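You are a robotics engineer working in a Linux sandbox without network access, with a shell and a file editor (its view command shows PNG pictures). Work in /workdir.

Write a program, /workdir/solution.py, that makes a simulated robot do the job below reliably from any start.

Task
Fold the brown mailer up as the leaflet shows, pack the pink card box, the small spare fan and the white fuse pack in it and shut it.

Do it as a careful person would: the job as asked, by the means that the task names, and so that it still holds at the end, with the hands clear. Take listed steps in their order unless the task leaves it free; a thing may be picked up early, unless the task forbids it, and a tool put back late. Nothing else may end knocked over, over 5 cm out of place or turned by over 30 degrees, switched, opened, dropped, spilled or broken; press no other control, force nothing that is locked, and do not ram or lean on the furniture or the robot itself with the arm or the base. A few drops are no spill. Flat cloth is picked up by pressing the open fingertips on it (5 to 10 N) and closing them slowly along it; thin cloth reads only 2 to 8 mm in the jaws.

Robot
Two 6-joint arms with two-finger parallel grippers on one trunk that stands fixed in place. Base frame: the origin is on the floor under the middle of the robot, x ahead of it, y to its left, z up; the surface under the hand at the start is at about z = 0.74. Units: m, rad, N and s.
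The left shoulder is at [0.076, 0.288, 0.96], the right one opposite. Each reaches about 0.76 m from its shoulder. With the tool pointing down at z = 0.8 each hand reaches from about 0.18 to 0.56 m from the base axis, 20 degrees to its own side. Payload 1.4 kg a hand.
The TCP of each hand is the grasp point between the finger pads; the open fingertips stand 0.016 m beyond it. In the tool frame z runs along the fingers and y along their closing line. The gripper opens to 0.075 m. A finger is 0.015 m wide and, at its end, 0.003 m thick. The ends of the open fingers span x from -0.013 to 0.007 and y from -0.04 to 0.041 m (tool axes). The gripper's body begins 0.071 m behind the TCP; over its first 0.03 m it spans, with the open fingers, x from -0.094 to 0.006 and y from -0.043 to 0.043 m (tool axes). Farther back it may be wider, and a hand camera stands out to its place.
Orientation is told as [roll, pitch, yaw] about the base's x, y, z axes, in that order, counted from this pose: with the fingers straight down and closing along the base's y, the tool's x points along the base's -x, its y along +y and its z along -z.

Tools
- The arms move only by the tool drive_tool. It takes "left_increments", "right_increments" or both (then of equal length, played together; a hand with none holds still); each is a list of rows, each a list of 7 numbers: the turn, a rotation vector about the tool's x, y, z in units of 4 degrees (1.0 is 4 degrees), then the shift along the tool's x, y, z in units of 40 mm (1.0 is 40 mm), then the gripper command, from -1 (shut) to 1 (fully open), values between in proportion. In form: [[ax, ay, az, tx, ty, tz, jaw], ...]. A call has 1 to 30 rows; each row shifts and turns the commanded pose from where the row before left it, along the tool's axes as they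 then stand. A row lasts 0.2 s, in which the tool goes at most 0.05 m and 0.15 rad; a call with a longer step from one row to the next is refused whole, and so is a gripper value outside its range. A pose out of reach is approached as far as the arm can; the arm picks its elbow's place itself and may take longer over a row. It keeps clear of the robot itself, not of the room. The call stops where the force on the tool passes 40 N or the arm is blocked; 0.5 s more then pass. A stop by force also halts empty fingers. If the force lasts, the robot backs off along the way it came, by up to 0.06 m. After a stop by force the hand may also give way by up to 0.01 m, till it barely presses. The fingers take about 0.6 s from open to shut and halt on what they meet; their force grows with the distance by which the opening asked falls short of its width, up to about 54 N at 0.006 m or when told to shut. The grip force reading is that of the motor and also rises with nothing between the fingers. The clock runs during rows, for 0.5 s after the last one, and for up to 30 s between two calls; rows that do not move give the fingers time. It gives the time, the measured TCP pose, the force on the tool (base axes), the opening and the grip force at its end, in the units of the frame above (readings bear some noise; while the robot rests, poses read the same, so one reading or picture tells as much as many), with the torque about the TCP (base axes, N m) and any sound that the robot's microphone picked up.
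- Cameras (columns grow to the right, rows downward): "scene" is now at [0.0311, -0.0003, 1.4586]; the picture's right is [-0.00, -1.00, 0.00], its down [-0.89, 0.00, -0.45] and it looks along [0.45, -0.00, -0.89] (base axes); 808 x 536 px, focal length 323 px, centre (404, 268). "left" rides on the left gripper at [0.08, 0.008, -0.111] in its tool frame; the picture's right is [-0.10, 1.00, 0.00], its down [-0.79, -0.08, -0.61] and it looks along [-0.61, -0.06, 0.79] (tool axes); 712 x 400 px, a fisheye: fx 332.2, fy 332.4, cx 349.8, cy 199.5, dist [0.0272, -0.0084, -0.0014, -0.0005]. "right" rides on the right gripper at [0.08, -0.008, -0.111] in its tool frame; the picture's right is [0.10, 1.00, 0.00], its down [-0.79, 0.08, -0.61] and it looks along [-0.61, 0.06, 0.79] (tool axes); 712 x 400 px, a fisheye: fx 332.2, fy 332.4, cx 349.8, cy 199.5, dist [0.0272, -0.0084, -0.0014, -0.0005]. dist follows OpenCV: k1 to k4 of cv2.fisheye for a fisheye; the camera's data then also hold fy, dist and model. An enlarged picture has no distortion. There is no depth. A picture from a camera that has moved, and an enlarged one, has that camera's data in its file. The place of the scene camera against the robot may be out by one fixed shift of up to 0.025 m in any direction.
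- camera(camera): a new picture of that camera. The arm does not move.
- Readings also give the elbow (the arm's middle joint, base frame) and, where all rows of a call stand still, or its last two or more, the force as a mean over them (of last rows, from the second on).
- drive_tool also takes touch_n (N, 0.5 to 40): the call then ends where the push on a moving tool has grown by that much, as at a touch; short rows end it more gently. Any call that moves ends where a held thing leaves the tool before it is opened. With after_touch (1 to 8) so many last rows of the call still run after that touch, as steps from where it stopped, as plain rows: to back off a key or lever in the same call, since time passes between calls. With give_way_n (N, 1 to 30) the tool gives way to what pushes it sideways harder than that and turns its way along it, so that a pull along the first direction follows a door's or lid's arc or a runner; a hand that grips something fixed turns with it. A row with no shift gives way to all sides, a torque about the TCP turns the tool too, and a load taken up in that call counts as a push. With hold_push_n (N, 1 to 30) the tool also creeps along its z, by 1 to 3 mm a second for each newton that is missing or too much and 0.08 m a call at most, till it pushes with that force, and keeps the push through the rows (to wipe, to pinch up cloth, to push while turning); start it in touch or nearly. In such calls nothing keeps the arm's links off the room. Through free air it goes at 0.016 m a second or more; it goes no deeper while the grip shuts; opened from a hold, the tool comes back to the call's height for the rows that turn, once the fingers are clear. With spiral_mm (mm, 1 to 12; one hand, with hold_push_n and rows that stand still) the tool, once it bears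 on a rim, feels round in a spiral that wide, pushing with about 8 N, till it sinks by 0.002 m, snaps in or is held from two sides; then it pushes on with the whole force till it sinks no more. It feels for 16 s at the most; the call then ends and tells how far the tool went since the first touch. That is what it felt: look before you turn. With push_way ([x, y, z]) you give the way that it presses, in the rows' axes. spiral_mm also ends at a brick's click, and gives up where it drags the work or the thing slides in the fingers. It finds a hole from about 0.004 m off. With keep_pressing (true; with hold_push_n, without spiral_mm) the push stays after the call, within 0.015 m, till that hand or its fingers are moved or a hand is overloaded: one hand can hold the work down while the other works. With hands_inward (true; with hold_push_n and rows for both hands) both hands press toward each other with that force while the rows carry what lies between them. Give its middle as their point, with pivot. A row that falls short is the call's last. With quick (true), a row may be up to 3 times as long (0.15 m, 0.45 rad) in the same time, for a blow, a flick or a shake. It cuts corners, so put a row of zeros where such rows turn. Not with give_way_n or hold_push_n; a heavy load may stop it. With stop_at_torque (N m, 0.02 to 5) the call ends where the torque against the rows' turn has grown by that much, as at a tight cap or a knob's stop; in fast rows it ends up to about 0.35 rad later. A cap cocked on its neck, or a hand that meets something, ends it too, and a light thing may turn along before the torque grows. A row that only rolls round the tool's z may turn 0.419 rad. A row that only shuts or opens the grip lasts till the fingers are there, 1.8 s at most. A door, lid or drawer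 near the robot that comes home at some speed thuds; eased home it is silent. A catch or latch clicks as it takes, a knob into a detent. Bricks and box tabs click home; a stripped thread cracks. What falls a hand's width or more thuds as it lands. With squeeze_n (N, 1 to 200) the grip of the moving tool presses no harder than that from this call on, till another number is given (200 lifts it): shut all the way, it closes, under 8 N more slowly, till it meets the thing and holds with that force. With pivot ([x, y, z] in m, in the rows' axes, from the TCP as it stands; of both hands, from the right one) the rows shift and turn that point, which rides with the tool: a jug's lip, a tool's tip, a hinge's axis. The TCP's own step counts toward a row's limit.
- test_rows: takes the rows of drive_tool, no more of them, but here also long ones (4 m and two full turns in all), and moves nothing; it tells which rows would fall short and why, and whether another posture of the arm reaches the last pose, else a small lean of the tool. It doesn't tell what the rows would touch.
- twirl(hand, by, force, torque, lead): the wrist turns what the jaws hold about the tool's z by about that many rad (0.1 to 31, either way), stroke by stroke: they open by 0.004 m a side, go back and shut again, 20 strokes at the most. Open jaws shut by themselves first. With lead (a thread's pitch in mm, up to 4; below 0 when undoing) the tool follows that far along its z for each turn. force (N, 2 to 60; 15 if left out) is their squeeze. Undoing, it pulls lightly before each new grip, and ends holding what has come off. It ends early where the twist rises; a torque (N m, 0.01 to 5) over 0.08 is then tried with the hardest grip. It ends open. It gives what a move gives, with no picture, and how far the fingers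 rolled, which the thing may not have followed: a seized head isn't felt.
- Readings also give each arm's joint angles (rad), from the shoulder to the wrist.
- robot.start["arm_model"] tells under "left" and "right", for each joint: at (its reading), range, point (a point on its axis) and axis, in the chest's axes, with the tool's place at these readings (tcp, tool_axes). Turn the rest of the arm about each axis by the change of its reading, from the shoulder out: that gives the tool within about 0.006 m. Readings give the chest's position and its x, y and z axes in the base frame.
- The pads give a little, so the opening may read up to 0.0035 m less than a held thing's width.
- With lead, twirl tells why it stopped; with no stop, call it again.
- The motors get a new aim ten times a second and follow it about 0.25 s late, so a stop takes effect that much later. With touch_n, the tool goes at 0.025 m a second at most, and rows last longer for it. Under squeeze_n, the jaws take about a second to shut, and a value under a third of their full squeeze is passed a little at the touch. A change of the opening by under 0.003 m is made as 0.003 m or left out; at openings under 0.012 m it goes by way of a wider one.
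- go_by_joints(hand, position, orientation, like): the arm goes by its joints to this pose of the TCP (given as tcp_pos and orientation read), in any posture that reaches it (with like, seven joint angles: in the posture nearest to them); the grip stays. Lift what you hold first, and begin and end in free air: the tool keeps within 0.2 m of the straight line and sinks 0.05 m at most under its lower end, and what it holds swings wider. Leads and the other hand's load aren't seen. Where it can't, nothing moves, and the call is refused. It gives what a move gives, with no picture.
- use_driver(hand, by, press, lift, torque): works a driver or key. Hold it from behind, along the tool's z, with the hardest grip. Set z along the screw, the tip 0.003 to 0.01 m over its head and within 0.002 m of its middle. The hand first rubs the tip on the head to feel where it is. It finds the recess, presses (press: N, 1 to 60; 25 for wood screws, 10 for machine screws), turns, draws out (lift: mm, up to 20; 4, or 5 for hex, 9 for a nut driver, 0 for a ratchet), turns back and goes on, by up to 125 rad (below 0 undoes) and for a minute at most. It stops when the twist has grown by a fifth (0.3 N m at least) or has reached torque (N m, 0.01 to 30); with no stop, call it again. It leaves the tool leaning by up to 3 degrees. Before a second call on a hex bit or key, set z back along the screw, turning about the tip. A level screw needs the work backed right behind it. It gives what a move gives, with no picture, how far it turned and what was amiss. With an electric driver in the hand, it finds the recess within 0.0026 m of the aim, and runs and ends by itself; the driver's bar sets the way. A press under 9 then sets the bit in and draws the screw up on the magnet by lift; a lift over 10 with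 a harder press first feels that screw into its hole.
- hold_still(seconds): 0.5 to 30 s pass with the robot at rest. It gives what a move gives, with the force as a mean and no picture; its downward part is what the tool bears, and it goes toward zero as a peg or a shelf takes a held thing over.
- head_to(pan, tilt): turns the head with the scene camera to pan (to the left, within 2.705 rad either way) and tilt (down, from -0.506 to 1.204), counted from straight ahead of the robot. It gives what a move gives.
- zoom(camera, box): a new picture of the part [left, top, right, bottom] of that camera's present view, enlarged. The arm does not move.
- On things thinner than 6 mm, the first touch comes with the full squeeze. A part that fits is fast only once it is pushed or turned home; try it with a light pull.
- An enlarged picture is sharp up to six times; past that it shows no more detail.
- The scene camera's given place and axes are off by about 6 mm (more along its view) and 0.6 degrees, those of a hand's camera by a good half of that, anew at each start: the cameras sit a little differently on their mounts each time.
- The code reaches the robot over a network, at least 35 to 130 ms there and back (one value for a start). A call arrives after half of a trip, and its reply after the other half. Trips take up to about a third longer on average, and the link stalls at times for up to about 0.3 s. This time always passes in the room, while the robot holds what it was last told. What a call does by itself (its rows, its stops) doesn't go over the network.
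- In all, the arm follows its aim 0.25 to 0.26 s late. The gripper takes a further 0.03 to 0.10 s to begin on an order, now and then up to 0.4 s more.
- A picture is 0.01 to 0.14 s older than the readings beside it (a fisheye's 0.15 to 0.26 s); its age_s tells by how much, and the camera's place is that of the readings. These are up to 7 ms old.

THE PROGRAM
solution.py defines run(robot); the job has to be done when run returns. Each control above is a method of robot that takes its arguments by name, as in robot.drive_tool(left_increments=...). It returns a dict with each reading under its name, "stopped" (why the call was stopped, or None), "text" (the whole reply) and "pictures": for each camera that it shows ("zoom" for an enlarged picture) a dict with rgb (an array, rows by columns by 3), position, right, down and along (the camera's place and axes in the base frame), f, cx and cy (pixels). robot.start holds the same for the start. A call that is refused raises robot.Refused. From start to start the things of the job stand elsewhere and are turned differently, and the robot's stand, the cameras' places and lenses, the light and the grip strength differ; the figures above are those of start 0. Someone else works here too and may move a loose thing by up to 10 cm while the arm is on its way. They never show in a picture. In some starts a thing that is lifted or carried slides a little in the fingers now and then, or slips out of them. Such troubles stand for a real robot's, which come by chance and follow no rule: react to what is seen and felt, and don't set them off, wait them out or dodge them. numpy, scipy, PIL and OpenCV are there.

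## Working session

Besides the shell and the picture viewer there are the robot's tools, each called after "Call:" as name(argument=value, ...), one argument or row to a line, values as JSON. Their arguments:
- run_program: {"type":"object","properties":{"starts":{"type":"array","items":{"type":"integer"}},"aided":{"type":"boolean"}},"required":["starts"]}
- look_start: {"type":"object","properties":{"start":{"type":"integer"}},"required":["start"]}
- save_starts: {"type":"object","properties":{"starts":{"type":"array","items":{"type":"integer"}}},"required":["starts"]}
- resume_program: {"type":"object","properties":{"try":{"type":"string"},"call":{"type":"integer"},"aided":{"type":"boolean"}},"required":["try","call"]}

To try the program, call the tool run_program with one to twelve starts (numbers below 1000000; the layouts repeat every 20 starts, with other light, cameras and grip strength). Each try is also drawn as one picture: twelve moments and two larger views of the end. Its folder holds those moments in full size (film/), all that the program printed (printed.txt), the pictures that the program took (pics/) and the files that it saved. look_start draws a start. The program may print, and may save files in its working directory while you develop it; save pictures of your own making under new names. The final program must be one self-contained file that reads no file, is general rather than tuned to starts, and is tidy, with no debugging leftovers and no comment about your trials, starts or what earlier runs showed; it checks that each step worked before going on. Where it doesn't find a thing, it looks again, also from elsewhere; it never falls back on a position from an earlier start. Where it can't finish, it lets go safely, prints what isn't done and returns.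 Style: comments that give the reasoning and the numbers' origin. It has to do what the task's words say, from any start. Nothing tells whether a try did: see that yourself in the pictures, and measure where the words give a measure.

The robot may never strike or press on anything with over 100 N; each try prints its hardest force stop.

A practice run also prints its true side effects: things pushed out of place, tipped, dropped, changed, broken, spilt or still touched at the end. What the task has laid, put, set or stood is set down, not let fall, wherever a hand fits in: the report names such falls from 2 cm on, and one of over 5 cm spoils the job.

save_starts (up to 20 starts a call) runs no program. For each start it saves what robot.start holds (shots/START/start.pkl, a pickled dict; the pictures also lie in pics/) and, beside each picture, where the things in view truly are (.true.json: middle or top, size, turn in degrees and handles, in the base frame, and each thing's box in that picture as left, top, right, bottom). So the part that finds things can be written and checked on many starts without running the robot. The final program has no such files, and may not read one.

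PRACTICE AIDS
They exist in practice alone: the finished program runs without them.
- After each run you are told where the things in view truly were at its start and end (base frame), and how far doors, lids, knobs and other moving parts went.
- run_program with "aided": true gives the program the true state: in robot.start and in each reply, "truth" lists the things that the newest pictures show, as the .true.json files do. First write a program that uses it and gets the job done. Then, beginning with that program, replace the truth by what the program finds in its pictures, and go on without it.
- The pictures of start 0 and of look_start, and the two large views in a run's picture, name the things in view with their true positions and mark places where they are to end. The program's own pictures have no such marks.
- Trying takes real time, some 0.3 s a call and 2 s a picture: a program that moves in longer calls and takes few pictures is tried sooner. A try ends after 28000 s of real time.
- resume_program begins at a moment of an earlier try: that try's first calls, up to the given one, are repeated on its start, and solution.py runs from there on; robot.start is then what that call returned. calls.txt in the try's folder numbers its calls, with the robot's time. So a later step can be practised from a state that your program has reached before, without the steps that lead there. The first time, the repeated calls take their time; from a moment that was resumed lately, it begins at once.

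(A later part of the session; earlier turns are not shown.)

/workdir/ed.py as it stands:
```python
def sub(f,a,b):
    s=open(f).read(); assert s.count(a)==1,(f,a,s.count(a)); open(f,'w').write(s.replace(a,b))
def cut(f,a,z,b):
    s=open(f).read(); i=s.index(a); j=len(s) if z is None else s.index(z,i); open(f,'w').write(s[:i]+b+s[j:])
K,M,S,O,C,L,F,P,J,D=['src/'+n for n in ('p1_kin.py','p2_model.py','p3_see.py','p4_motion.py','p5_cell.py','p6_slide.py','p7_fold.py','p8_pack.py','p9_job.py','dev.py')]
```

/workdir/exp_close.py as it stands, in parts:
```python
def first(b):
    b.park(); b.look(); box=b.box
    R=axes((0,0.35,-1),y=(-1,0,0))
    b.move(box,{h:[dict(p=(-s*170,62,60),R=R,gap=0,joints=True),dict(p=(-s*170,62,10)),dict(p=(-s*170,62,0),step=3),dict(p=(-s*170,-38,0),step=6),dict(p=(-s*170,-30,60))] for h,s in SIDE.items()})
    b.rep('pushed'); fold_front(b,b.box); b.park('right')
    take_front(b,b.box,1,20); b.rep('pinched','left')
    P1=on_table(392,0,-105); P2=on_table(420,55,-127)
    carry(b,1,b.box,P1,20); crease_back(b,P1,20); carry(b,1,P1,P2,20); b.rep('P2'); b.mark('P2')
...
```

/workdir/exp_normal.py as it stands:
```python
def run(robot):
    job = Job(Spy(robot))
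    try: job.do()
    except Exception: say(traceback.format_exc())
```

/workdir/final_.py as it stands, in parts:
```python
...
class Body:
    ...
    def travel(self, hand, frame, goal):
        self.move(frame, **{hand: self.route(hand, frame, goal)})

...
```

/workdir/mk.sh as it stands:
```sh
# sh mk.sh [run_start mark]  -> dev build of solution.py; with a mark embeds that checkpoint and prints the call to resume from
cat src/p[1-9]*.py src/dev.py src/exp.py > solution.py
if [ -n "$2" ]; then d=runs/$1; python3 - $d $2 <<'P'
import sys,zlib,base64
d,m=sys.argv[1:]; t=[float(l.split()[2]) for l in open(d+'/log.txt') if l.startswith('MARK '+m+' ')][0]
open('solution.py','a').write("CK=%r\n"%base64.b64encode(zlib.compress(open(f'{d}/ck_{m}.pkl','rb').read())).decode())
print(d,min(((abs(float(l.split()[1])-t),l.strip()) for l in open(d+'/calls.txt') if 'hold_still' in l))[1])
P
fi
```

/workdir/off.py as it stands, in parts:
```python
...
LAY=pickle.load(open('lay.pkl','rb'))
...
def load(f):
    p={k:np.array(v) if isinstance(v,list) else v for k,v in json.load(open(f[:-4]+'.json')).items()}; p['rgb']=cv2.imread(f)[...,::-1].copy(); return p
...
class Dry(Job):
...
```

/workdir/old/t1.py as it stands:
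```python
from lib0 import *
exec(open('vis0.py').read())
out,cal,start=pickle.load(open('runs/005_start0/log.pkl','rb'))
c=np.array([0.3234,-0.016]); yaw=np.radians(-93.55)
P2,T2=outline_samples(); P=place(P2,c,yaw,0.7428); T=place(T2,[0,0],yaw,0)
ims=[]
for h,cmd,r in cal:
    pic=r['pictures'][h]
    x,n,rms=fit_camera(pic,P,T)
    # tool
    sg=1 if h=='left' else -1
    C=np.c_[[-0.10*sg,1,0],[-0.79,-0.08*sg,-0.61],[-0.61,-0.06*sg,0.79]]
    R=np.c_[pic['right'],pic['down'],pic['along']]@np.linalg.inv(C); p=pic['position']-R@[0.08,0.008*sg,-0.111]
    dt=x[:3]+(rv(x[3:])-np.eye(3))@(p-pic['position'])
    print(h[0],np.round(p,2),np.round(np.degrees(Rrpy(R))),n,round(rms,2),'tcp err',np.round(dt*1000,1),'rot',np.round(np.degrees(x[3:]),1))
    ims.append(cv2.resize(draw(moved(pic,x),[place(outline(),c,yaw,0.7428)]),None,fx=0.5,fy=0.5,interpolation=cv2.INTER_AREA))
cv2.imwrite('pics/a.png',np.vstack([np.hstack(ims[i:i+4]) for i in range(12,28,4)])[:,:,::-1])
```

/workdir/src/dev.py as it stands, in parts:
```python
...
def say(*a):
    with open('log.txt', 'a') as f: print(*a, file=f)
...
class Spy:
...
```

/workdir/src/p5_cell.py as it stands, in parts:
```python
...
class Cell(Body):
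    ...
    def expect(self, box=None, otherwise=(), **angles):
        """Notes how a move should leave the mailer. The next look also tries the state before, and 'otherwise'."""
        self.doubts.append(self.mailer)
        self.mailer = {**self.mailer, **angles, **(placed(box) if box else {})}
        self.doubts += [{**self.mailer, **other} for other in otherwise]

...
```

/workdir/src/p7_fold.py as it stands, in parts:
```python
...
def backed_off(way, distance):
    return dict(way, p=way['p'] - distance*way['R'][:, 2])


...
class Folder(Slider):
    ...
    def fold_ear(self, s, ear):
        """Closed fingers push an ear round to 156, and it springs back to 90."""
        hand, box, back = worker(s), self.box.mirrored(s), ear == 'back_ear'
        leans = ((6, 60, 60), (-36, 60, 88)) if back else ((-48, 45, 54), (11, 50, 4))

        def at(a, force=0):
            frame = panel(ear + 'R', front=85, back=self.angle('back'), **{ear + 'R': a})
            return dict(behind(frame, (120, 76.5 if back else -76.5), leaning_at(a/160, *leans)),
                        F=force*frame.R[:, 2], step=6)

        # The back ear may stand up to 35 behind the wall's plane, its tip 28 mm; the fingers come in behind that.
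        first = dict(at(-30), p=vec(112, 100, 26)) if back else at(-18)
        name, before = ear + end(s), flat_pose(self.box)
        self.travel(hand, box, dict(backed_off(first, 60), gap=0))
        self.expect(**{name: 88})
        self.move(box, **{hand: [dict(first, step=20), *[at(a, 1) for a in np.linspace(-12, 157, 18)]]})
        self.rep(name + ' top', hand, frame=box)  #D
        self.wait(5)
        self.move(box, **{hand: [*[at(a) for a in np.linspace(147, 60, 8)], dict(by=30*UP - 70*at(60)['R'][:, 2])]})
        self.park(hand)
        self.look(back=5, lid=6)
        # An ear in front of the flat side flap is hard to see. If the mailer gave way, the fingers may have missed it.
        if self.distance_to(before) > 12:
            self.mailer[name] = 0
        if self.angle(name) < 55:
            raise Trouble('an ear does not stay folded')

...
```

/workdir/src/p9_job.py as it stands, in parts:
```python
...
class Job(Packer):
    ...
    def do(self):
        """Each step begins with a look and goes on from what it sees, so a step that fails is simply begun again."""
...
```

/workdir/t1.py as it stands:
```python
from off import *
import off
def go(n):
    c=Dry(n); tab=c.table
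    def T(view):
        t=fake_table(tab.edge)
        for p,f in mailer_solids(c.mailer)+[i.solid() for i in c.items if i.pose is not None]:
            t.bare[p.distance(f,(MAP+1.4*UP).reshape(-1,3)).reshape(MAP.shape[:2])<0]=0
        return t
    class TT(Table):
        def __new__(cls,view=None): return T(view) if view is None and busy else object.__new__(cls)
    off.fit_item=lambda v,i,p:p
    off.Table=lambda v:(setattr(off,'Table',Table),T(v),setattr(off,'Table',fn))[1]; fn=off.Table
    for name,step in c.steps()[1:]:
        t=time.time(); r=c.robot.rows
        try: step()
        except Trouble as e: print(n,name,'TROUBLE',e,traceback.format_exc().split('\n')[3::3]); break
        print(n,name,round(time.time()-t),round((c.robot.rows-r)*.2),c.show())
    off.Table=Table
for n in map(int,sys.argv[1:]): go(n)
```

```bash
cd /workdir; cat src/p3_see.py
```

```text
# ------------------------------------------------------------------------------------------ seeing

TABLE_BLUE = vec(62, 90, 125)  # as a camera without a cast sees it
CELL = 3.0
MAP = np.stack(np.meshgrid(np.arange(-60, 1000, CELL), np.arange(-750, 750, CELL), TABLE, indexing='ij'), -1)[:, :, 0]


def told_camera(picture):
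    R = Rotation.from_matrix(np.c_[picture['right'], picture['down'], picture['along']]).as_matrix()
    return Frame(1000*np.array(picture['position']), R)


class View:
    """A picture with its camera; gains come from white_balance.

    'warm', (R - B)/(R + B), hardly changes with light or shade: it is about -0.32 on the blue table,
    0.21 on the card and near 0 on whatever is grey or white. 'tone' is the same but goes to 0 on black.
    """

    def __init__(self, picture, camera, gains=(1, 1, 1)):
        self.camera, self.dist = camera, picture.get('dist')
        self.focal = vec(picture['f'], picture.get('fy', picture['f']))
        self.centre = vec(picture['cx'], picture['cy']) - 0.5*(self.dist is None)
        # All channels are cut off alike, so that an overexposed white stays white.
        self.rgb = np.minimum(picture['rgb']*vec(*gains), 255*min(gains)).astype('f4')
        R, G, B = cv2.split(cv2.GaussianBlur(self.rgb, (0, 0), 0.8))
        self.size = vec(*R.shape[::-1])
        self.warm, green = (R - B)/(R + B + 10), (2*G - R - B)/(R + 2*G + B + 20)
        light = np.median((R + B)[self.warm < -0.24]) if (self.warm < -0.24).any() else 180
        self.tone = (R - B)/(np.maximum(R + B, 0.8*light) + 10)
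        self.blue = (self.warm < -0.17) & (R + B > 0.3*light)
        self.card = (self.warm > 0.11) & (green > -0.04) & (R + B > 30)
        self.dark = cv2.morphologyEx((R + B < 0.75*light).astype('u1'), cv2.MORPH_OPEN, np.ones((7, 7), 'u1')) > 0
        self.colours = dict(pink=(green < -0.035) & (self.warm > -0.02) & (R + B > 0.7*light),
                            white=(abs(self.warm) < 0.09) & (abs(green) < 0.035) & (R + B > 1.4*light),
                            black=(R + B < 0.55*light) & (abs(self.tone) < 0.08))

    def project(self, points, camera=None):
        p = (camera or self.camera).local(points)
        if self.dist is None:
            return self.centre + self.focal*p[..., :2]/np.maximum(p[..., 2:], 1)
        r = np.hypot(p[..., 0], p[..., 1]) + 1e-9
        t = np.arctan2(r, p[..., 2])
        bent = t*np.polyval([*self.dist[::-1], 1], np.minimum(t, 1.3)**2)
        return self.centre + self.focal*p[..., :2]*(bent/r)[..., None]

    def sample(self, image, uv):
        uv = uv.astype('f4')
        return cv2.remap(image.astype('f4'), uv[..., 0], uv[..., 1], cv2.INTER_LINEAR)

    def from_above(self, image, height=0):
        """The image laid onto a level plane at that height over the table, on the grid MAP."""
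        return self.sample(image, self.project(MAP + height*UP))

    def silhouette(self, solids):
        mask = np.zeros(self.warm.shape, 'u1')
        for plate, frame in solids:
            uv = self.project(frame.point(plate.corners)).clip(-4000, 4000)
            cv2.fillConvexPoly(mask, cv2.convexHull(np.round(16*uv).astype('i4')), 1, shift=4)
        return mask


def white_balance(picture):
    """The gains that undo a camera's colour cast and exposure, by giving the table its mean colour."""
    view = View(picture, told_camera(picture))
    uv = view.project(MAP[(abs(MAP[..., 0] - 530) < 130) & (abs(MAP[..., 1]) < 450)])
    colours = view.sample(view.rgb, uv[((uv > 0) & (uv < view.size - 1)).all(1)][None])[0]
    # Nothing that lies on this part of the table, or hides it, is as blue as the table itself.
    warmth = np.log((colours[:, 0] + 10)/(colours[:, 2] + 10))
    return TABLE_BLUE/np.median(colours[warmth < np.percentile(warmth, 5) + 0.12], 0)


def edge_points(solids):
    return np.vstack([frame.point(plate.points) for plate, frame in solids])


def fit_outline(view, image, least, place, x, spread, reaches):
    """Least squares on the places where a model's outline meets the blue table.

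    place(x) gives the solids and the camera; x is drawn toward its first value within spread. The
    image is above 'least' on the model. Each pass looks 'reach' pixels across the outline. Returns x,
    its information matrix, and which of the outline's points in the picture were found.
    """
    first = x = vec(*x)
    spread = vec(*spread)
    for reach_px in reaches:
        solids, camera = place(x)
        points, eye = edge_points(solids), camera.origin

        def hidden(at):
            return np.any([plate.hit(frame, eye, at) for plate, frame in solids], 0)

        # A point of an edge is on the outline if a ray just beside it misses every plate.
        side = np.cross(np.vstack([plate.ways @ frame.R.T for plate, frame in solids]), points - eye)
        side /= np.linalg.norm(side, axis=1)[:, None] + 1e-9
        side[hidden(points + 2*side)] *= -1
        uv = view.project(points, camera)
        use = ~hidden(points + 2*side) & ~hidden(points + 0.3*side) & ((uv > 4) & (uv < view.size - 5)).all(1)
        if use.sum() < 8:
            return first, np.diag(spread**-2), np.zeros(1, bool)
        points, side, uv = points[use], side[use], uv[use]
        along = view.project(points + 1e-3*np.cross(points - eye, side), camera) - uv
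        across = along[:, ::-1]*(1, -1)/np.linalg.norm(along, axis=1)[:, None]
        across *= np.sign((across*(view.project(points + side, camera) - uv)).sum(1))[:, None]
        steps = np.arange(-reach_px - 3, reach_px + 3.1, 0.5)
        line = view.sample(image, uv[:, None] + across[:, None]*steps[:, None])
        inside, outside, drop = line[:, :-10], line[:, 10:], line[:, 3:-7] - line[:, 7:-3]
        good = (inside > least) & (outside < -0.17) & (inside - outside > 0.14) & (drop > 0.05)
        i, k = np.arange(len(uv)), 1 + np.argmax((drop*good/(1 + 0.5*(steps[5:-5]/reach_px)**2))[:, 1:-1], 1)
        good, a, b, c = good[i, k], drop[i, k - 1], drop[i, k], drop[i, k + 1]
        found = steps[k + 5] + 0.5*np.clip(0.5*(a - c)/np.minimum(a - 2*b + c, -1e-6), -1, 1)
        J = np.zeros((len(uv), len(x)))
        for j, h in enumerate(np.diag(1e-3*spread)):
            moved, moved_camera = place(x + h)
            J[:, j] = ((view.project(edge_points(moved)[use], moved_camera) - uv)*across).sum(1)/h[j]
        step = np.zeros(len(x))
        for scale in np.geomspace(reach_px, max(reach_px/4, 1.2), 8):
            # Points that disagree by more than the scale lose their weight.
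            weight = good/(1 + ((found - J @ step)/scale)**2)**2/scale**2
            information = J.T @ (J*weight[:, None]) + np.diag(spread**-2)
            step = np.linalg.solve(information, J.T @ (weight*found) + (first - x)/spread**2)
        x = x + step
    return x, information, good & (abs(found - J @ step) < 1.5)


def fit_camera(view, state, spread):
    """Where the camera truly stood, from the outline of the mailer; spread is (mm, rad)."""
    solids = mailer_solids(state)
    x, information, found = fit_outline(view, view.warm, 0.08, lambda x: (solids, view.camera.nudged(x)),
                                        np.zeros(6), np.repeat(spread, 3), (24, 14, 8, 4, 3))
    return view.camera.nudged(x), information, found


def fit_mailer(view, state, spread):
    """The state that fits best, varying only what spread names, and how many points of the outline agree."""
    def full(x):
        return {**state, **dict(zip(spread, x))}

    x, _, found = fit_outline(view, view.warm, 0.08, lambda x: (mailer_solids(full(x)), view.camera),
                              [state.get(k, 0) for k in spread], spread.values(), (40, 22, 12, 7, 4, 3))
    return full(x), found.sum()


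def misfit(view, state, table):
    """The area (mm²) where the table shows though the mailer should be there, or card though it should not."""
    pixel = view.camera.local(box_of(state).origin)[2]/view.focal[0]
    mask = view.silhouette(mailer_solids(state))
    outside = cv2.distanceTransform(1 - mask, cv2.DIST_L2, 3)*pixel
    inside = cv2.distanceTransform(mask, cv2.DIST_L2, 3)*pixel
    # The floor and the leaflet's drawings are brownish too, so stray card counts only against the table's top.
    top = view.silhouette([block((table.edge + 8, 900), (-450, 450), (TABLE - 1, TABLE))])
    stray = view.card & ~view.dark & (top > view.silhouette([table.leaflet])) & (outside > 3) & (outside < 80)
    wrong = view.blue & (inside > 3) | stray
    return cv2.morphologyEx(wrong.astype('u1'), cv2.MORPH_OPEN, np.ones((3, 3), 'u1')).sum()*pixel**2


def stencil(polygons):
    """Convex polygons (x, y about the origin) drawn on MAP's grid, with the origin in the middle."""
    n = int(max(abs(p).max() for p in polygons)/CELL) + 6
    image = np.zeros((2*n + 1, 2*n + 1), 'u1')
    for p in polygons:
        cv2.fillConvexPoly(image, cv2.convexHull(np.round(16*(n + p[:, ::-1]/CELL)).astype('i4')), 1, shift=4)
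    return image.astype('f4')


def summed(image, kernel):
    return cv2.filter2D(image, -1, kernel, borderType=cv2.BORDER_CONSTANT)


def best_match(score, yaws, near=None, within=np.inf):
    """The pose (x, y, yaw) at which the map score(yaw) is highest, and its value there."""
    too_far = 0 if near is None else 1e6*(np.linalg.norm(MAP[..., :2] - near[:2], axis=2) > within)
    best = (None, -np.inf)
    for yaw in yaws:
        total = score(yaw) - too_far
        i = np.unravel_index(np.argmax(total), total.shape)
        if total[i] > best[1]:
            best = (vec(*MAP[i][:2], yaw), total[i])
    return best


def search_mailer(view, state, table, turned, within):
    """A rough pose near the given one, by matching the shadow that the mailer would throw from the camera."""
    image = view.from_above(view.card*1. - view.blue)
    image[MAP[..., 0] < table.edge] *= 0.3  # the floor may pass for card
    eye, at = view.camera.origin, vec(state['x'], state['y'])

    def shadow(yaw):
        rays = [frame.point(plate.corners) - eye for plate, frame in mailer_solids({**state, 'yaw': yaw})]
        return stencil([(eye + r*(TABLE - eye[2])/r[:, 2:])[:, :2] - at for r in rays])

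    yaws = state['yaw'] + np.arange(-turned, turned + 1, 4)
    (x, y, yaw), area = best_match(lambda yaw: summed(image, shadow(yaw)), yaws, at, within)
    return {**state, 'x': x, 'y': y, 'yaw': wrap(yaw)}, area/shadow(yaw).sum()


def search_item(view, item, spheres, near=None, within=np.inf):
    """A rough pose of a thing, or None: a patch of its colour and size with blue or card round it.

    Parts of the arms are black and white too, so what their spheres hide is left out.
    """
    own, ground = view.from_above(view.colours[item.colour], 12), view.from_above(view.blue | view.card, 12)
    eye = view.camera.origin
    for *centre, radius in spheres[spheres[:, 2] < eye[2] - 60]:
        k = (TABLE + 12 - eye[2])/(centre[2] - eye[2])
        row, column = ((eye + k*(centre - eye) - MAP[0, 0])[:2]/CELL).astype(int).tolist()
        cv2.circle(own, (column, row), int(k*(radius + 4)/CELL), 0, -1)

    def score(yaw):
        inner, outer = (stencil([rectangle(*np.add(item.size, d)) @ rz(yaw)[:2, :2].T]) for d in (-4, 30))
        rim = outer - cv2.erode(outer, np.ones((5, 5), 'u1'))
        # Labels and the fan's hub cover up to half of the top, so that much of the colour is enough.
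        return np.minimum.reduce([np.minimum(summed(own, inner)/inner.sum()*4, 1),
                                  1 - summed(ground, inner)/inner.sum(), summed(ground, rim)/rim.sum()*1.2]) \
            + 0.2*summed(own - ground, inner)/inner.sum()

    pose, value = best_match(score, range(0, 180, 10), near, within)
    say('   search', item.colour, pose, round(value, 2))  #D
    return pose if value > 0.75 else None


def fit_item(view, item, pose):
    """Its exact pose from its outline, or None if too little of that is found."""
    image = np.where(view.card, -0.3, view.tone)  # the card counts as table here
    pose, _, found = fit_outline(view, image, -0.1, lambda x: ([item.solid(x)], view.camera),
                                 pose, (10, 10, 12), (20, 12, 7, 4, 3))
    say('   fit', item.colour, pose, round(found.mean(), 2))  #D
    return pose if found.mean() > 0.4 else None


def fit_held(view, item, frame):
    """The exact frame of a thing in the jaws, or None. Beside a light thing, the dark fingers count as table."""
    image = np.where(view.card | view.dark & (item.colour != 'black'), -0.3, view.tone)
    x, _, found = fit_outline(view, image, -0.1, lambda x: ([(item.plate, frame.nudged(x))], view.camera),
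                              np.zeros(6), np.repeat((8, 0.05), 3), (30, 20, 12, 7, 4, 3))
    return frame.nudged(x) if found.sum() > 20 else None


class Table:
    """Its near edge (x), its ends (|y|), where its top is bare, and the leaflet that stands on it."""

    def __init__(self, view):
        x, y, square = MAP[:, 0, 0], MAP[0, :, 1], np.ones((5, 5), 'u1')
        self.bare = cv2.morphologyEx((view.from_above(view.blue) > 0.5).astype('u1'), cv2.MORPH_OPEN, square)
        seen = self.bare.sum(0)*CELL > 60
        if seen.sum()*CELL < 400:
            raise Trouble('the table is not in sight')
        self.ends = {'right': -y[seen][0], 'left': y[seen][-1]}
        # The blank may cover the edge over a stretch, so the edge is where the blue begins soonest.
        begins = x[self.bare.argmax(0)[seen]] - CELL/2
        self.edge = np.median(begins[begins < np.percentile(begins, 15) + 10])
        paper = (view.from_above(view.colours['white']) > 0.5) & (x > self.edge + 280)[:, None] & (abs(y) < 450)
        # Where card meets table the colours mix to a thin white line, which the opening takes away.
        paper = cv2.morphologyEx(paper.astype('u1'), cv2.MORPH_OPEN, square[:3, :3])
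        _, labels, stats, _ = cv2.connectedComponentsWithStats(cv2.morphologyEx(paper, cv2.MORPH_CLOSE, square))
        # Laid onto the table, the leaflet's picture begins at its foot and covers all that lies under it.
        wide = np.isin(labels, 1 + np.flatnonzero(stats[1:, cv2.CC_STAT_WIDTH]*CELL > 150))
        self.leaflet = prism(cv2.approxPolyDP(cv2.convexHull(MAP[wide][:, :2].astype('f4')), 4, True)[:, 0],
                             TABLE, 1100) if wide.any() else block((self.edge + 400, 1200), (-750, 750), (TABLE, 1100))

    def solids(self):
        """A wall may stand close to either end."""
        walls = [block((-200, 1200), SIDE[hand]*vec(end + 20, 1200), (0, 2000)) for hand, end in self.ends.items()]
        return [STAND, block((self.edge, 1200), (-750, 750), (TABLE - 40, TABLE + 5)), self.leaflet, *walls]
```

```bash
cd /workdir; cat src/p6_slide.py src/p8_pack.py
```

```text
# -------------------------------------------------------------------------- sliding the flat blank
# Flat card cannot be pinched off the table, and a finger pressed on it slips before it does. So a
# closed fingertip of each hand stands on the table against its outline and pushes it.

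CENTROID = vec(0, 60, 0)  # the flat blank's centre of area
GYRATION = 130  # the mean distance of its area from there, which weighs turning against sliding


def pushing_places():
    """Points of the outline with the ways in which a finger there can push: two in a nook, one on an edge."""
    half = [((133.2, 53.3), (-1, 0), (0, -1)), ((133.2, -53.3), (-1, 0), (0, 1)),
            ((101, 119), (-0.52, -0.86), (-0.67, 0.74)), ((73, 209.3), (-0.31, -0.95), (-1, 0)),
            ((220.3, 28), (-1, 0)), ((220.3, -28), (-1, 0)), ((195, 47.4), (0, -1)), ((195, -47.4), (0, 1)),
            ((60, -115), (0, 1)), ((35, 270.5), (0, -1)), ((131.7, 175), (-1, 0))]
    return [(np.array(point)*(s, 1), np.array(ways)*(s, 1)) for s in (1, -1) for point, *ways in half]


def centroid(pose):
    return on_table(*pose).point(CENTROID)[:2]


def blank_pose(centre, yaw):
    return vec(*(centre - (rz(yaw) @ CENTROID)[:2]), yaw)


def can_push(places, poses):
    """Whether pushes at these places, without friction, can make up what the table sets against this move."""
    pushes = np.array([(*way, np.cross(vec(*point, 0) - CENTROID, (*way, 0))[2]/GYRATION)
                       for point, ways in places for way in ways]).T
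    for a, b in zip(poses, poses[1:]):
        need = vec(*(centroid(b) - centroid(a)) @ rz(a[2])[:2, :2], rad(b[2] - a[2])*GYRATION)
        need /= np.linalg.norm(need)
        forces, left_over = nnls(pushes, need)
        if left_over > 0.08 or forces.sum() > 4:
            return False
    return True


def tip_edges():
    """Points along the edges of the closed fingers' last 13 mm, in tool axes."""
    end = np.array([(6.5, 3, 16), (6.5, -3, 16), (-6, -3, 16), (-6, 3, 16)])
    above = np.array([(6.5, 5.5, 3), (6.5, -5.5, 3), (-19, -5.5, 3), (-19, 5.5, 3)])
    return np.vstack([*np.linspace(end, np.roll(end, 1, 0), 80), *np.linspace(end, above, 80)])


TIP_EDGES = tip_edges()


def overhang(R, ways):
    """How far the fingers lean out over the card's top edge in the worst of these ways, for each mm of height."""
    points = TIP_EDGES @ R.T
    heights, ahead = points[:, 2] - points[:, 2].min(), points @ ways.T
    return (ahead[heights < CARD].max(0) - ahead[heights < CARD/2].max(0)).max()/(CARD/2)


def headings(tips):
    steps = np.diff(tips, axis=0)
    return steps/(np.linalg.norm(steps, axis=1)[:, None] + 1)


class Slider(Cell):
    PRESSURE = 2.6  # N on the table; with much less, the joints' friction may keep a tip off it
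    DRAG = 0.6  # the share of that which is allowed for friction; with too much, a tip hops onto the card

    def __init__(self, robot):
        super().__init__(robot)
        self.random, self.failed = np.random.default_rng(0), set()

    def finger_path(self, hand, place, poses, solids):
        """How a fingertip can stay at this place of the blank through these poses, or None.

        Gives its points, its orientation and the arm's spheres along the way.
        """
        arm, (point, ways) = self.arms[hand], place
        # The closed tips are about 12 by 6 mm. They come down 8 mm clear of the card.
        away = vec(*np.linalg.lstsq(ways, -np.ones(len(ways)), rcond=None)[0], 0)
        tips = np.array([on_table(*pose).point(vec(*point, 0) + away*clear)
                         for pose, clear in zip([poses[0], *poses], [14] + [6]*len(poses))])
        # Where the blank overhangs, the tip goes down past it. It must not cross the table's edge.
        in_air = tips[:, 0].max() < self.table.edge - 16
        if not in_air and tips[:, 0].min() < self.table.edge + 10 \
                or np.linalg.norm(tips - shoulder(hand), axis=1).max() > 690:
            return None
        pushes = np.array([rz(pose[2]) @ (*way, 0) for pose in (poses[0], poses[-1]) for way in ways])
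        inward, ends, choices = rz(bearing_of(shoulder(hand) - tips.mean(0))), tips[[0, -1]], []
        for lean, aside, roll in itertools.product((-10, 0, 7, 14, 22, 30), (0, 8, -8), range(-105, 106, 21)):
            R = inward @ ry(lean) @ rx(aside) @ leaning(0, 0, roll)
            # A face that hangs far over the card rides up on it.
            over = overhang(R, pushes)
            if over < (0.35 if in_air else 0.65) and all(arm.reach(tip, R) > 0.08 for tip in ends):
                # The table's friction, about as large as the pressure, must not pull the tip down into it:
                # then a small error in height would make the finger either jam or lose touch.
                give = 3 if in_air else min(UP @ arm.compliance(tip, R) @ (UP - way)
                                            for tip, way in zip(tips[1:], headings(tips)[1:]))
                if give > 1.6:
                    choices.append((min(give, 3) - 5*max(over, 0.25*(not in_air)), R))
        for _, R in sorted(choices, key=lambda choice: -choice[0])[:4]:
            steps = [(tip - 16*R[:, 2], R, 0) for tip in tips]
            spheres = [arm.spheres(step) for step in steps]
            if all(arm.reach(tip, R) > 0.04 for tip in (*tips, *ends + 36*UP)) \
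                    and min(clearance(s, solids) for s in spheres) > 12 and min(map(arm.cabinet_room, steps)) > 20:
                return tips + (6.3*abs(R[2, 0]) + 3*abs(R[2, 1]) - 5*in_air)*UP, R, spheres
        return None

    def next_stroke(self, goal):
        """Of many moves of the blank, the one that leaves least to do and that the two fingers can make."""
        now = flat_pose(self.box)
        turned, shifted = wrap(goal[2] - now[2]), centroid(goal) - centroid(now)
        moves = [(shifted*share + side, np.clip(turned, -most, most))
                 for share in (1, 0.6, 0.3, 0) for most in (60, 45, 30, 18, 0)
                 for side in (np.zeros(2), *self.random.normal(0, min(45, 0.6*abs(turned) + 5), (3, 2)))]
        outline = edge_points(mailer_solids(dict(x=0, y=0, yaw=0)))[::3] - TABLE*UP
        solids = [item.solid() for item in self.items if item.pose is not None] + self.table.solids()[2:]

        def to_do(move):
            # Too far out counts threefold, since from there the fingers cannot reach round the blank to bring it back.
            x, y = move[0] - shifted
            return np.linalg.norm((max(3*x, -x), y, rad(turned - move[1])*1.5*GYRATION))

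        def room(pose):
            return clearance(np.c_[on_table(*pose).point(outline), np.zeros(len(outline))], solids)

        # Nooks guide the blank better than edges do, and the more so the farther apart they lie.
        places = pushing_places()
        pairs = [(i, k) for i, k in itertools.permutations(range(len(places)), 2)
                 if len(places[i][1]) + len(places[k][1]) > 2 and not {('left', i), ('right', k)} & self.failed]
        pairs.sort(key=lambda pair: -100*sum(len(places[i][1]) for i in pair)
                   - np.linalg.norm(places[pair[0]][0] - places[pair[1]][0]))
        for shift, spin in sorted(moves, key=to_do):
            length = np.linalg.norm(shift) + 200*rad(abs(spin))
            poses = [blank_pose(centroid(now) + shift*k, now[2] + spin*k)
                     for k in np.linspace(0, 1, int(length/45) + 3)]
            if length < 3 or min(map(room, poses[1:])) < min(12, room(now) - 1) \
                    or centroid(poses[-1])[0] < self.table.edge + 80:
                continue
            path = functools.cache(lambda hand, i: self.finger_path(hand, places[i], poses, solids))
            for i, k in pairs:
                crossed = any((rz(pose[2]) @ (*places[i][0] - places[k][0], 0))[1] < -30 for pose in poses)
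                if not crossed and can_push((places[i], places[k]), poses) and path('left', i) and path('right', k) \
                        and min(clearance(a, other=b) for a, b in zip(path('left', i)[2], path('right', k)[2])) > 42:
                    say('   stroke', now, '->', poses[-1], places[i][0], places[k][0], [bool(path(*a)[0][0, 0] < self.table.edge) for a in (('left', i), ('right', k))])  #D
                    return {'left': (*path('left', i)[:2], i), 'right': (*path('right', k)[:2], k)}, poses
        self.failed = set()
        raise Trouble('there is no way to slide the blank')

    def stroke(self, paths, poses):
        """Pushes the blank from pose to pose for as long as it follows; gives the hands that lost it."""
        offsets = {hand: np.zeros(3) for hand in paths}
        down = {hand: -self.PRESSURE*UP*(tips[0, 0] > self.table.edge) for hand, tips in paths.items()}
        self.move(WORLD, **{hand: [dict(p=tips[0] + 6*UP, n=3), dict(p=tips[0], F=down[hand], n=3)]
                            for hand, tips in paths.items()})
        heights, last = {hand: self.arms[hand].tip()[2] for hand in paths}, len(poses) - 1
        # Each stretch makes up for the fingers' lag in the one before, and up to two more for the blank's.
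        for stretch in range(last + 3):
            k, ways = min(stretch, last), {}
            rows = int(max(np.linalg.norm(tips[k + 1] - tips[k]) for tips in paths.values())/6) + 2
            for hand, tips in paths.items():
                lag = tips[k + (stretch > last)] - self.arms[hand].tip()
                if stretch > last:
                    lag[:2] = (tips[-1] - self.box.point(on_table(*poses[-1]).local(tips[-1])))[:2]
                say(f'      {hand[0]} lag', lag, 'along', round(lag @ headings(tips)[max(k - 1, 0)], 1), 'off', offsets[hand])  #D
                offsets[hand] = (offsets[hand] + 0.7*vec(*lag[:2], 1.7*min(lag[2] - 0.5, 0))).clip(-22, 22)
                ways[hand] = [dict(F=down[hand] + (0.3 - self.DRAG*down[hand][2])*headings(tips)[k], n=2),
                              dict(p=tips[k + 1] + offsets[hand], n=rows)]
            self.move(WORLD, **ways)
            if k:
                self.expect(on_table(*poses[k]))
                self.look()
                # A tip that is left far behind sticks to the table, and more lead would only wedge it there.
                stuck = [hand for hand, tips in paths.items()
                         if np.linalg.norm((tips[k + 1] - self.arms[hand].tip())[:2]) > 18]
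                if stuck or self.distance_to(poses[k]) > 25 or self.distance_to(poses[-1]) < 4:
                    break
        say('      end lags', *[tips[k + 1] - self.arms[hand].tip() for hand, tips in paths.items()], 'off by', round(self.distance_to(poses[k])), stretch + 1, len(poses))  #D
        riding = [hand for hand in paths if self.arms[hand].tip()[2] > heights[hand] + 1.8]
        # The lead is taken back before the fingers rise, or they would spring forward.
        self.move(WORLD, **{hand: [dict(p=self.arms[hand].tip(), F=down[hand], n=3), dict(by=4*UP, F=NO_FORCE, n=2),
                                   dict(by=28*UP, n=3)] for hand in paths})
        return stuck or (riding or list(paths) if self.distance_to(poses[k]) > 25 else [])

    def slide_blank(self, goal, is_there):
        for _ in range(12):
            self.park()
            self.look()
            self.rep('slid')  #D
            if is_there():
                return
            fingers, poses = self.next_stroke(goal)
            # A place where a finger has failed is not tried again till the blank lies otherwise.
            failed, self.failed = self.failed, self.failed | {(hand, place) for hand, (*_, place) in fingers.items()}
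            for hand, (tips, R, _) in fingers.items():
                self.travel(hand, WORLD, dict(p=tips[0] + 30*UP, R=R, gap=0))
            self.look()
            if self.distance_to(poses[0]) < 4:
                lost = self.stroke({hand: tips for hand, (tips, *_) in fingers.items()}, poses)
                failed = failed if self.distance_to(poses[0]) < 50 else set()
                failed |= {(hand, fingers[hand][2]) for hand in lost}
            self.failed = failed
        raise Trouble('the blank could not be slid to the edge of the table')
# ----------------------------------------------------------------------------------------- packing

PACKING = vec(465, -20, -90)  # here both hands reach into the tray
ASIDE = 330  # beyond this |y| a thing is out of the way of the blank and of the hands that fold it


def item_grip(span, lean, height=0):
    """In a thing's own frame: the lowest corner of the fingertips stays 3 mm over what it lies on."""
    return dict(p=(3 + 6.5*abs(sind(lean)) + height)*UP, R=leaning(span, lean))


class Packer(Folder):
    def __init__(self, robot):
        super().__init__(robot)
        self.covered = 0  # see contents

    def find(self, item):
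        item.pose = None
        for view in self.views():
            pose = search_item(view, item, np.vstack([arm.spheres() for arm in self.arms.values()]))
            if pose is not None:
                item.pose = fit_item(self.close_up(vec(*pose[:2], TABLE), 70) if view is self.scene else view,
                                     item, pose)
                if item.pose is not None:
                    self.found(item)  #D
                    return self.park()
        raise Trouble(f'the {item.name} was not found')

    def contents(self):
        """The area (mm²) that things cover in the tray, as far as the front wall lets the scene camera see it."""
        view = self.close_up(self.box.origin, 90)
        floor = np.stack(np.meshgrid(np.arange(-78., 79), np.arange(-18., 48), CARD + Item.HEIGHT), -1)[:, :, 0]
        return (view.sample(view.card, view.project(self.box.point(floor))) < 0.5).sum()

    def ease(self, item, hand, span, lean, frame, height, solids=()):
        """How easily a hand holds a thing there and that far above: the least of its joints' play and its room."""
        arm, grip = self.arms[hand], item_grip(span, lean)
        tip, R = frame.point(grip['p']), frame.R @ grip['R']
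        spare = min(arm.reach(tip + h*UP, R) for h in (0, height))
        if spare < 0.025:
            return -1
        others = [other.solid() for other in self.items if other is not item and other.pose is not None]
        room = clearance(arm.spheres((tip - 16*R[:, 2], R, 75)), [STAND, *self.table.solids()[2:], *others, *solids])
        return min(spare, 0.4, (room - 4)/40)

    def packing_grasp(self, item, pose, box):
        """The best (ease, hand, span, lean) for taking a thing from this pose into the tray."""
        def ease(hand, span, lean):
            return min(self.ease(item, hand, span, lean, on_table(*pose), 60, walls),
                       self.ease(item, hand, span, lean, box.times(item.place(span, item.u[0])), 92)) - 0.001*abs(lean)

        walls = mailer_solids({**self.mailer, **placed(box)}) if self.angle('back') else []
        return max((ease(*grasp), *grasp) for grasp in itertools.product(SIDE, item.spans, item.leans))

    def pick(self, item, hand, span, lean):
        """Takes a last look from close by, grips with 10 N, which dents nothing, and lifts by 27 mm."""
        gap = min(item.width(span)/cosd(wrap(span, 90)) + 30, 75)
        self.travel(hand, on_table(*item.pose), dict(item_grip(span, lean, 55), gap=gap))
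        view, _ = self.hand_view(hand)
        pose = fit_item(view, item, item.pose)
        self.found(item, pose)  #D
        if pose is None or np.linalg.norm(pose[:2] - item.pose[:2]) > 12:
            raise Trouble(f'the {item.name} is no longer where it was')
        at = on_table(*pose)
        self.move(at, dict(squeeze_n=10), **{hand: [dict(item_grip(span, lean, 25), step=10), dict(n=2),
                                                    dict(item_grip(span, lean), step=6), dict(gap=-5, n=8)]})
        item.pose, self.carried = None, (item, hand, span, lean)
        self.move(at, **{hand: [dict(item_grip(span, lean, 27), step=7)]})
        self.check_grip()

    def in_the_jaws(self):
        item, hand, span, _ = self.carried
        self.rep('grip ' + item.colour, hand)  #D
        return -5 < self.arms[hand].opening - item.width(span) < 3

    def check_grip(self):
        if not self.in_the_jaws():
            raise Trouble(f'the {self.carried[0].name} is not in the jaws')

    def set_down(self, frame, opening):
        """Lowers what is carried onto the frame's origin, opens the jaws by a little and rises."""
        item, hand, span, lean = self.carried
        self.check_grip()
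        self.move(frame, **{hand: [dict(item_grip(span, lean, 4), step=4), dict(item_grip(span, lean, -0.5), step=3),
                                   dict(n=2)]})
        self.check_grip()
        self.carried = None
        self.move(frame, **{hand: [dict(gap=min(item.width(span) + opening, 75), n=5)]})
        self.move(frame, dict(squeeze_n=200), **{hand: [dict(by=40*UP, step=8), dict(by=40*UP, step=14)]})

    def set_aside(self, item):
        """Moves a thing to a bare spot beside the work, from where it can be packed later."""
        hand = 'left' if item.pose[1] > 0 else 'right'
        # A thing far off may have to be gripped askew; it turns straight as the jaws, 14 mm wide, close on it.
        spans = [span + askew for span in (0, 90, 180, 270) for askew in (0, 20, -20, 35, -35)
                 if item.width(span) + 14*sind(abs(askew)) < 66*cosd(askew)]
        grasps = sorted(((self.ease(item, hand, span, lean, on_table(*item.pose), 55)
                          - 0.002*lean - 0.005*abs(wrap(span, 90)), span, lean)
                         for span in spans for lean in (0, 15, 28, 38, 48)), reverse=True)
        bare = Table(self.overview()).bare | (np.linalg.norm(MAP[..., :2] - item.pose[:2], axis=2) < item.radius + 15)
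        room = CELL*cv2.distanceTransform(bare.astype('u1'), cv2.DIST_L2, 5)
        spots = MAP[::4, ::4][(room[::4, ::4] > item.radius + 12) & (SIDE[hand]*MAP[::4, ::4, 1] > ASIDE + 15)]
        spots = sorted(spots, key=lambda spot: np.linalg.norm(spot[:2] - (410, SIDE[hand]*ASIDE)))
        others = [other.pose[:2] for other in self.items if other is not item and other.pose is not None]
        spots = [spot for spot in spots if all(np.linalg.norm(spot[:2] - other) > 100 for other in others)]
        for (_, span, lean), spot in itertools.product(grasps[:3], spots[:150:3]):
            straight = span - wrap(span, 90)
            pose = vec(*spot[:2], 180 - straight)
            if min(self.ease(item, hand, span, lean, on_table(*item.pose), 55),
                   self.ease(item, hand, straight, lean, on_table(*pose), 80),
                   self.packing_grasp(item, pose, on_table(*PACKING))[0] - 0.05) > 0:
                break
        else:
            raise Trouble(f'there is no way to move the {item.name} aside')
        say('   aside', item.colour, item.pose, '->', pose, span, lean)  #D
        self.pick(item, hand, span, lean)
        self.carried = (item, hand, straight, lean)
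        self.travel(hand, on_table(*pose), item_grip(straight, lean, 27))
        self.set_down(on_table(*pose), 24)
        item.pose = pose
        self.park(hand)

    def clear_the_middle(self):
        self.look()
        for item in self.items:
            self.find(item)
        for item in sorted(self.items, key=lambda item: -abs(item.pose[1])):
            if abs(item.pose[1]) < ASIDE:
                self.set_aside(item)

    def pack(self, item):
        self.look()
        if self.distance_to(PACKING) > 25:
            self.take(self.hold or tray_hold())
            self.carry(PACKING)
        if self.hold:
            self.release(self.hold.hand)
        # If this step was broken off before, the thing may be in the tray already.
        if not self.has_arrived(item):
            self.put_in(item)
            if not self.has_arrived(item):
                raise Trouble(f'the {item.name} is not in the mailer')

    def has_arrived(self, item):
        """Whether more of the tray's floor is covered than before; two thirds of a thing are in sight there."""
        covered = self.contents()
        say('   covered', self.covered, covered, 'share', round((covered - self.covered)/np.prod(item.size), 2))  #D
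        if covered - self.covered < 0.35*np.prod(item.size):
            return False
        self.covered, item.pose = covered, None
        return True

    def put_in(self, item):
        self.find(item)
        if self.packing_grasp(item, item.pose, self.box)[0] < 0:
            self.set_aside(item)
        _, hand, span, lean = self.packing_grasp(item, item.pose, self.box)
        arm, beside = self.arms[hand], (-SIDE[hand]*165, -30)
        self.pick(item, hand, span, lean)
        # It is carried low as far as the tray's side, so that it would not fall far if it slipped.
        side = self.box.times(item.place(span, *beside))
        self.travel(hand, side, item_grip(span, lean, 27))
        self.check_grip()
        held = fit_held(self.hand_view(hand)[0], item, Frame(arm.tip() + 6*UP, side.R))
        say('   in hand', held and (held.local(arm.tip()), round(arm.tip()[2] - edge_points([(item.plate, held)])[:, 2].min(), 1)))  #D
        # It should hang 3 to 6 mm below the tips. From 10 mm on it is barely held, and is set down to be taken anew.
        if item.regrips < 3 and (not held or arm.tip()[2] - edge_points([(item.plate, held)])[:, 2].min() > 10):
            item.regrips += 1
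            raise Trouble(f'the {item.name} has slid in the jaws')
        # The jaws centre it only one way; the other way it may be gripped off its middle.
        along = rz(span)[:, 0]
        off_middle = Frame(along*(held.local(arm.tip()) @ along if held else 0), np.eye(3))
        self.confirm()

        def over(height, *at):
            return dict(item_grip(span, lean, height), frame=self.box.times(item.place(span, *at)).times(off_middle))

        # At 86 it clears the walls (65) even if it slides again.
        ways = [over(86, *beside), over(86, item.u[0], -10), over(74, item.u[0])]
        self.move(WORLD, **{hand: [*[dict(way, step=12) for way in ways], dict(over(5, item.u[0]), step=7)]})
        if arm.tip()[2] > TABLE + 35:
            self.move(WORLD, **{hand: [dict(way, step=10) for way in (*ways[::-1], over(27, *beside))]})
            raise Trouble(f'the {item.name} has caught on a wall')
        self.set_down(over(0, item.u[1])['frame'], 6)
        self.move(self.box, **{hand: [dict(by=(0, -30, 20))]})
        self.park(hand)
        self.look()
        self.found(item)  #D
```

```bash
cd /workdir; ls -d runs/*_start2 runs/*_start22; for r in $(ls -d runs/*_start22 runs/*_start2 | sort | tail -3); do echo $r; grep -n -e TIGHT -e CLOSE -e TROUBLE -e aside $r/log.txt | cut -c1-150; done; python3 - <<'E'
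from off import *
print(LAY[2]); c=Dry(2); print([(h,a.measured[0]) for h,a in c.arms.items()])
import glob
for r in sorted(glob.glob('runs/0[6-9]*_start*/ck_s1.pkl')):
    d=pickle.load(open(r,'rb')); n=int(r.split('start')[1].split('/')[0])
    if n%20==2: print(r,d[4][0],d[4][1],d[4][2][:,0].min())
E
```

```text
runs/060_start2
runs/061_start2
runs/062_start2
runs/063_start2
runs/078_start2
runs/079_start2
runs/085_start22
runs/078_start2
19:   aside black [445.4 182.5   9. ] -> [444. 354.   0.] 180 0
265:1394 TROUBLE the right arm finds no free way l[-173,-475,213] g44.9 F[2,-1,-1] r[517,126,213] g0.0 F[1,0,1] 
runs/079_start2
runs/085_start22
4:21 TROUBLE stopped in row 3 (left hand): the arm was blocked l[-451,-446,209] g75.0 F[0,1,0] r[439,-151,211] g75.0 F[1,0,0] x=496 y=-114 yaw=-109
23:   aside black [443.6 187.2   9.8] -> [444. 354.   0.] 180 0
24:   TIGHT hands,stand,leaflet [474.  58.   8.]
{'blank': {'x': np.float64(495.92454907902106), 'y': np.float64(-114.2974488454578), 'yaw': np.float64(-109.42971514066976)}, 'edge': 400, 'items': {'pink card box': (568.0, -359.0, 101.0), 'small spare fan': (450.0, 184.0, 99.0), 'white fuse pack': (490.0, -401.0, -113.0)}}
[('left', array([267.9,  46.5, 953.2])), ('right', array([ 208.1, -514.5,  979.8]))]
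runs/061_start2/ck_s1.pkl 388.5 {'right': np.float64(672.0), 'left': np.float64(525.0)} 765.0
runs/062_start2/ck_s1.pkl 391.5 {'right': np.float64(672.0), 'left': np.float64(525.0)} 765.0
runs/063_start2/ck_s1.pkl 391.5 {'right': np.float64(672.0), 'left': np.float64(525.0)} 765.0
runs/078_start2/ck_s1.pkl 391.5 {'right': np.float64(672.0), 'left': np.float64(525.0)} 765.0
runs/085_start22/ck_s1.pkl 391.5 {'right': np.float64(666.0), 'left': np.float64(534.0)} 762.0
```

```bash
cd /workdir; python3 - <<'E'
from ed import *
sub(F,"""        self.travel(hand, box, dict(backed_off(first, 60), gap=0))
        self.expect(**{name: 88})""","""        self.travel(hand, box, dict(first, p=first['p'] + (48, 0, 32), gap=0))
        self.expect(**{name: 88})""")
E
python3 t1.py 5 | grep -e 'side ' -e CLOSE -e TROUBLE; cat > src/exp.py <<'E'
def run(robot):
    job = Job(Spy(robot)); job.resume()
    global FIRST, LAST
    FIRST = 6; LAST = 7
    try: job.do()
    except Exception: say(traceback.format_exc())
E
sh mk.sh 097_start205 s6; cp exp_normal.py src/exp.py
```

```text
   aside black [471. 259. -20.] -> [408. 354. -90.] 270 0
5 fold the right side 4 159 ql:21@held qr:22@carried hands:24@roll 160 walls:26@carried
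5 fold the left side 4 182 ql:22@carried qr:28@light 0 hands:31@roll 160 walls:32@light 0
   CLOSE right 10 24 1
runs/097_start205 341 904.5 s hold_still
```

Call:
resume_program(
  try="097_start205",
  call=341,
  aided=true,
)

```text
start 205: the program ran to its end; ended at 1101 s after 59 calls; force stops 0; side effects: spares box right side is still touched; spares box right inner is still touched; picture: runs/100_start205/film.png
truly, at the start (base frame, m): brown mailer middle [0.531, 0.004, 0.741], turned 63.0 degrees; pink card box middle [0.449, -0.449, 0.748], turned 75.0 degrees; brown mailer inside top [0.528, 0.006, 0.743], turned 63.0 degrees; small spare fan middle [0.471, 0.259, 0.748], turned -20.0 degrees; white fuse pack middle [0.481, -0.349, 0.748], turned 32.0 degrees; brown mailer tuck flap middle [0.315, 0.113, 0.741], turned to -0.0 degrees (shut 90.0, open 0.0); brown mailer left lid wing middle [0.34, -0.011, 0.741], turned to 0.0 degrees (shut 90.0, open 0.0); brown mailer lid middle [0.385, 0.078, 0.741], turned to -0.0 degrees (shut 90.0, open 0.0); brown mailer left inner wall middle [0.446, -0.164, 0.741], turned to -0.0 degrees (shut 90.0, open 0.0); brown mailer left back ear middle [0.41, -0.055, 0.741], turned to 0.0 degrees (shut 90.0, open 0.0); brown mailer left wall top middle [0.462, -0.134, 0.741], turned to -0.0 degrees (shut 90.0, open 0.0); brown mailer left outer wall middle [0.477, -0.103, 0.741], turned to -0.0 degrees (shut 90.0, open 0.0); brown mailer back wall middle [0.457, 0.042, 0.741], turned to -0.0 degrees (shut 90.0, open 0.0); brown mailer right lid wing middle [0.43, 0.167, 0.741], turned to 0.0 degrees (shut 90.0, open 0.0); brown mailer right back ear middle [0.507, 0.137, 0.741], turned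 to 0.0 degrees (shut 90.0, open 0.0); brown mailer left front ear middle [0.556, -0.129, 0.741], turned to -0.0 degrees (shut 90.0, open 0.0)
truly, at the end (base frame, m): brown mailer middle [0.467, -0.06, 0.742], turned -80.0 degrees; brown mailer inside top [0.471, -0.059, 0.743], turned -80.0 degrees; small spare fan middle [0.418, 0.356, 0.748], turned -90.0 degrees; white fuse pack middle [0.481, -0.349, 0.748], turned 32.0 degrees; brown mailer right inner wall middle [0.481, -0.141, 0.775], turned to 99.2 degrees (shut 90.0, open 0.0); brown mailer right outer wall middle [0.482, -0.147, 0.773], turned to 90.0 degrees (shut 90.0, open 0.0); brown mailer right front ear middle [0.453, -0.149, 0.772], turned to 89.5 degrees (shut 90.0, open 0.0); brown mailer right wall top middle [0.481, -0.144, 0.805], turned to 81.2 degrees (shut 90.0, open 0.0); brown mailer right back ear middle [0.51, -0.139, 0.772], turned to 89.5 degrees (shut 90.0, open 0.0); brown mailer front wall middle [0.415, -0.069, 0.773], turned to 89.2 degrees (shut 90.0, open 0.0); brown mailer right lid wing middle [0.552, -0.147, 0.851], turned to 0.5 degrees (shut 90.0, open 0.0); brown mailer back wall middle [0.518, -0.051, 0.773], turned to 89.2 degrees (shut 90.0, open 0.0); brown mailer lid middle [0.535, -0.048, 0.852], turned to -18.7 degrees (shut 90.0, open 0.0); brown mailer left inner wall middle [0.452, 0.02, 0.775], turned to 99.1 degrees (shut 90.0, open 0.0); brown mailer left front ear middle [0.423, 0.019, 0.772], turned to 89.5 degrees (shut 90.0, open 0.0); brown mailer left wall top middle [0.452, 0.024, 0.805], turned to 80.2 degrees (shut 90.0, open 0.0)
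truly, parts that move: brown mailer tuck flap turns from 90 (shut) to 0 (open) degrees: -0 at the start, -0 to -0 on the way, 0 at the end; brown mailer left lid wing turns from 90 (shut) to 0 (open) degrees: 0 at the start, 0 to 0.4 on the way, 0.3 at the end; brown mailer lid turns from 90 (shut) to 0 (open) degrees: -0 at the start, -18.7 to -0 on the way, -18.7 at the end; brown mailer left inner wall turns from 90 (shut) to 0 (open) degrees: -0 at the start, -0 to 109.9 on the way, 99.1 at the end; brown mailer left back ear turns from 90 (shut) to 0 (open) degrees: 0 at the start, -13.9 to 148.3 on the way, 89.4 at the end; brown mailer left wall top turns from 90 (shut) to 0 (open) degrees: -0 at the start, -0 to 99.4 on the way, 80.2 at the end; brown mailer left outer wall turns from 90 (shut) to 0 (open) degrees: -0 at the start, -0 to 90.4 on the way, 89.6 at the end; brown mailer back wall turns from 90 (shut) to 0 (open) degrees: -0 at the start, -0 to 89.2 on the way, 89.2 at the end
```

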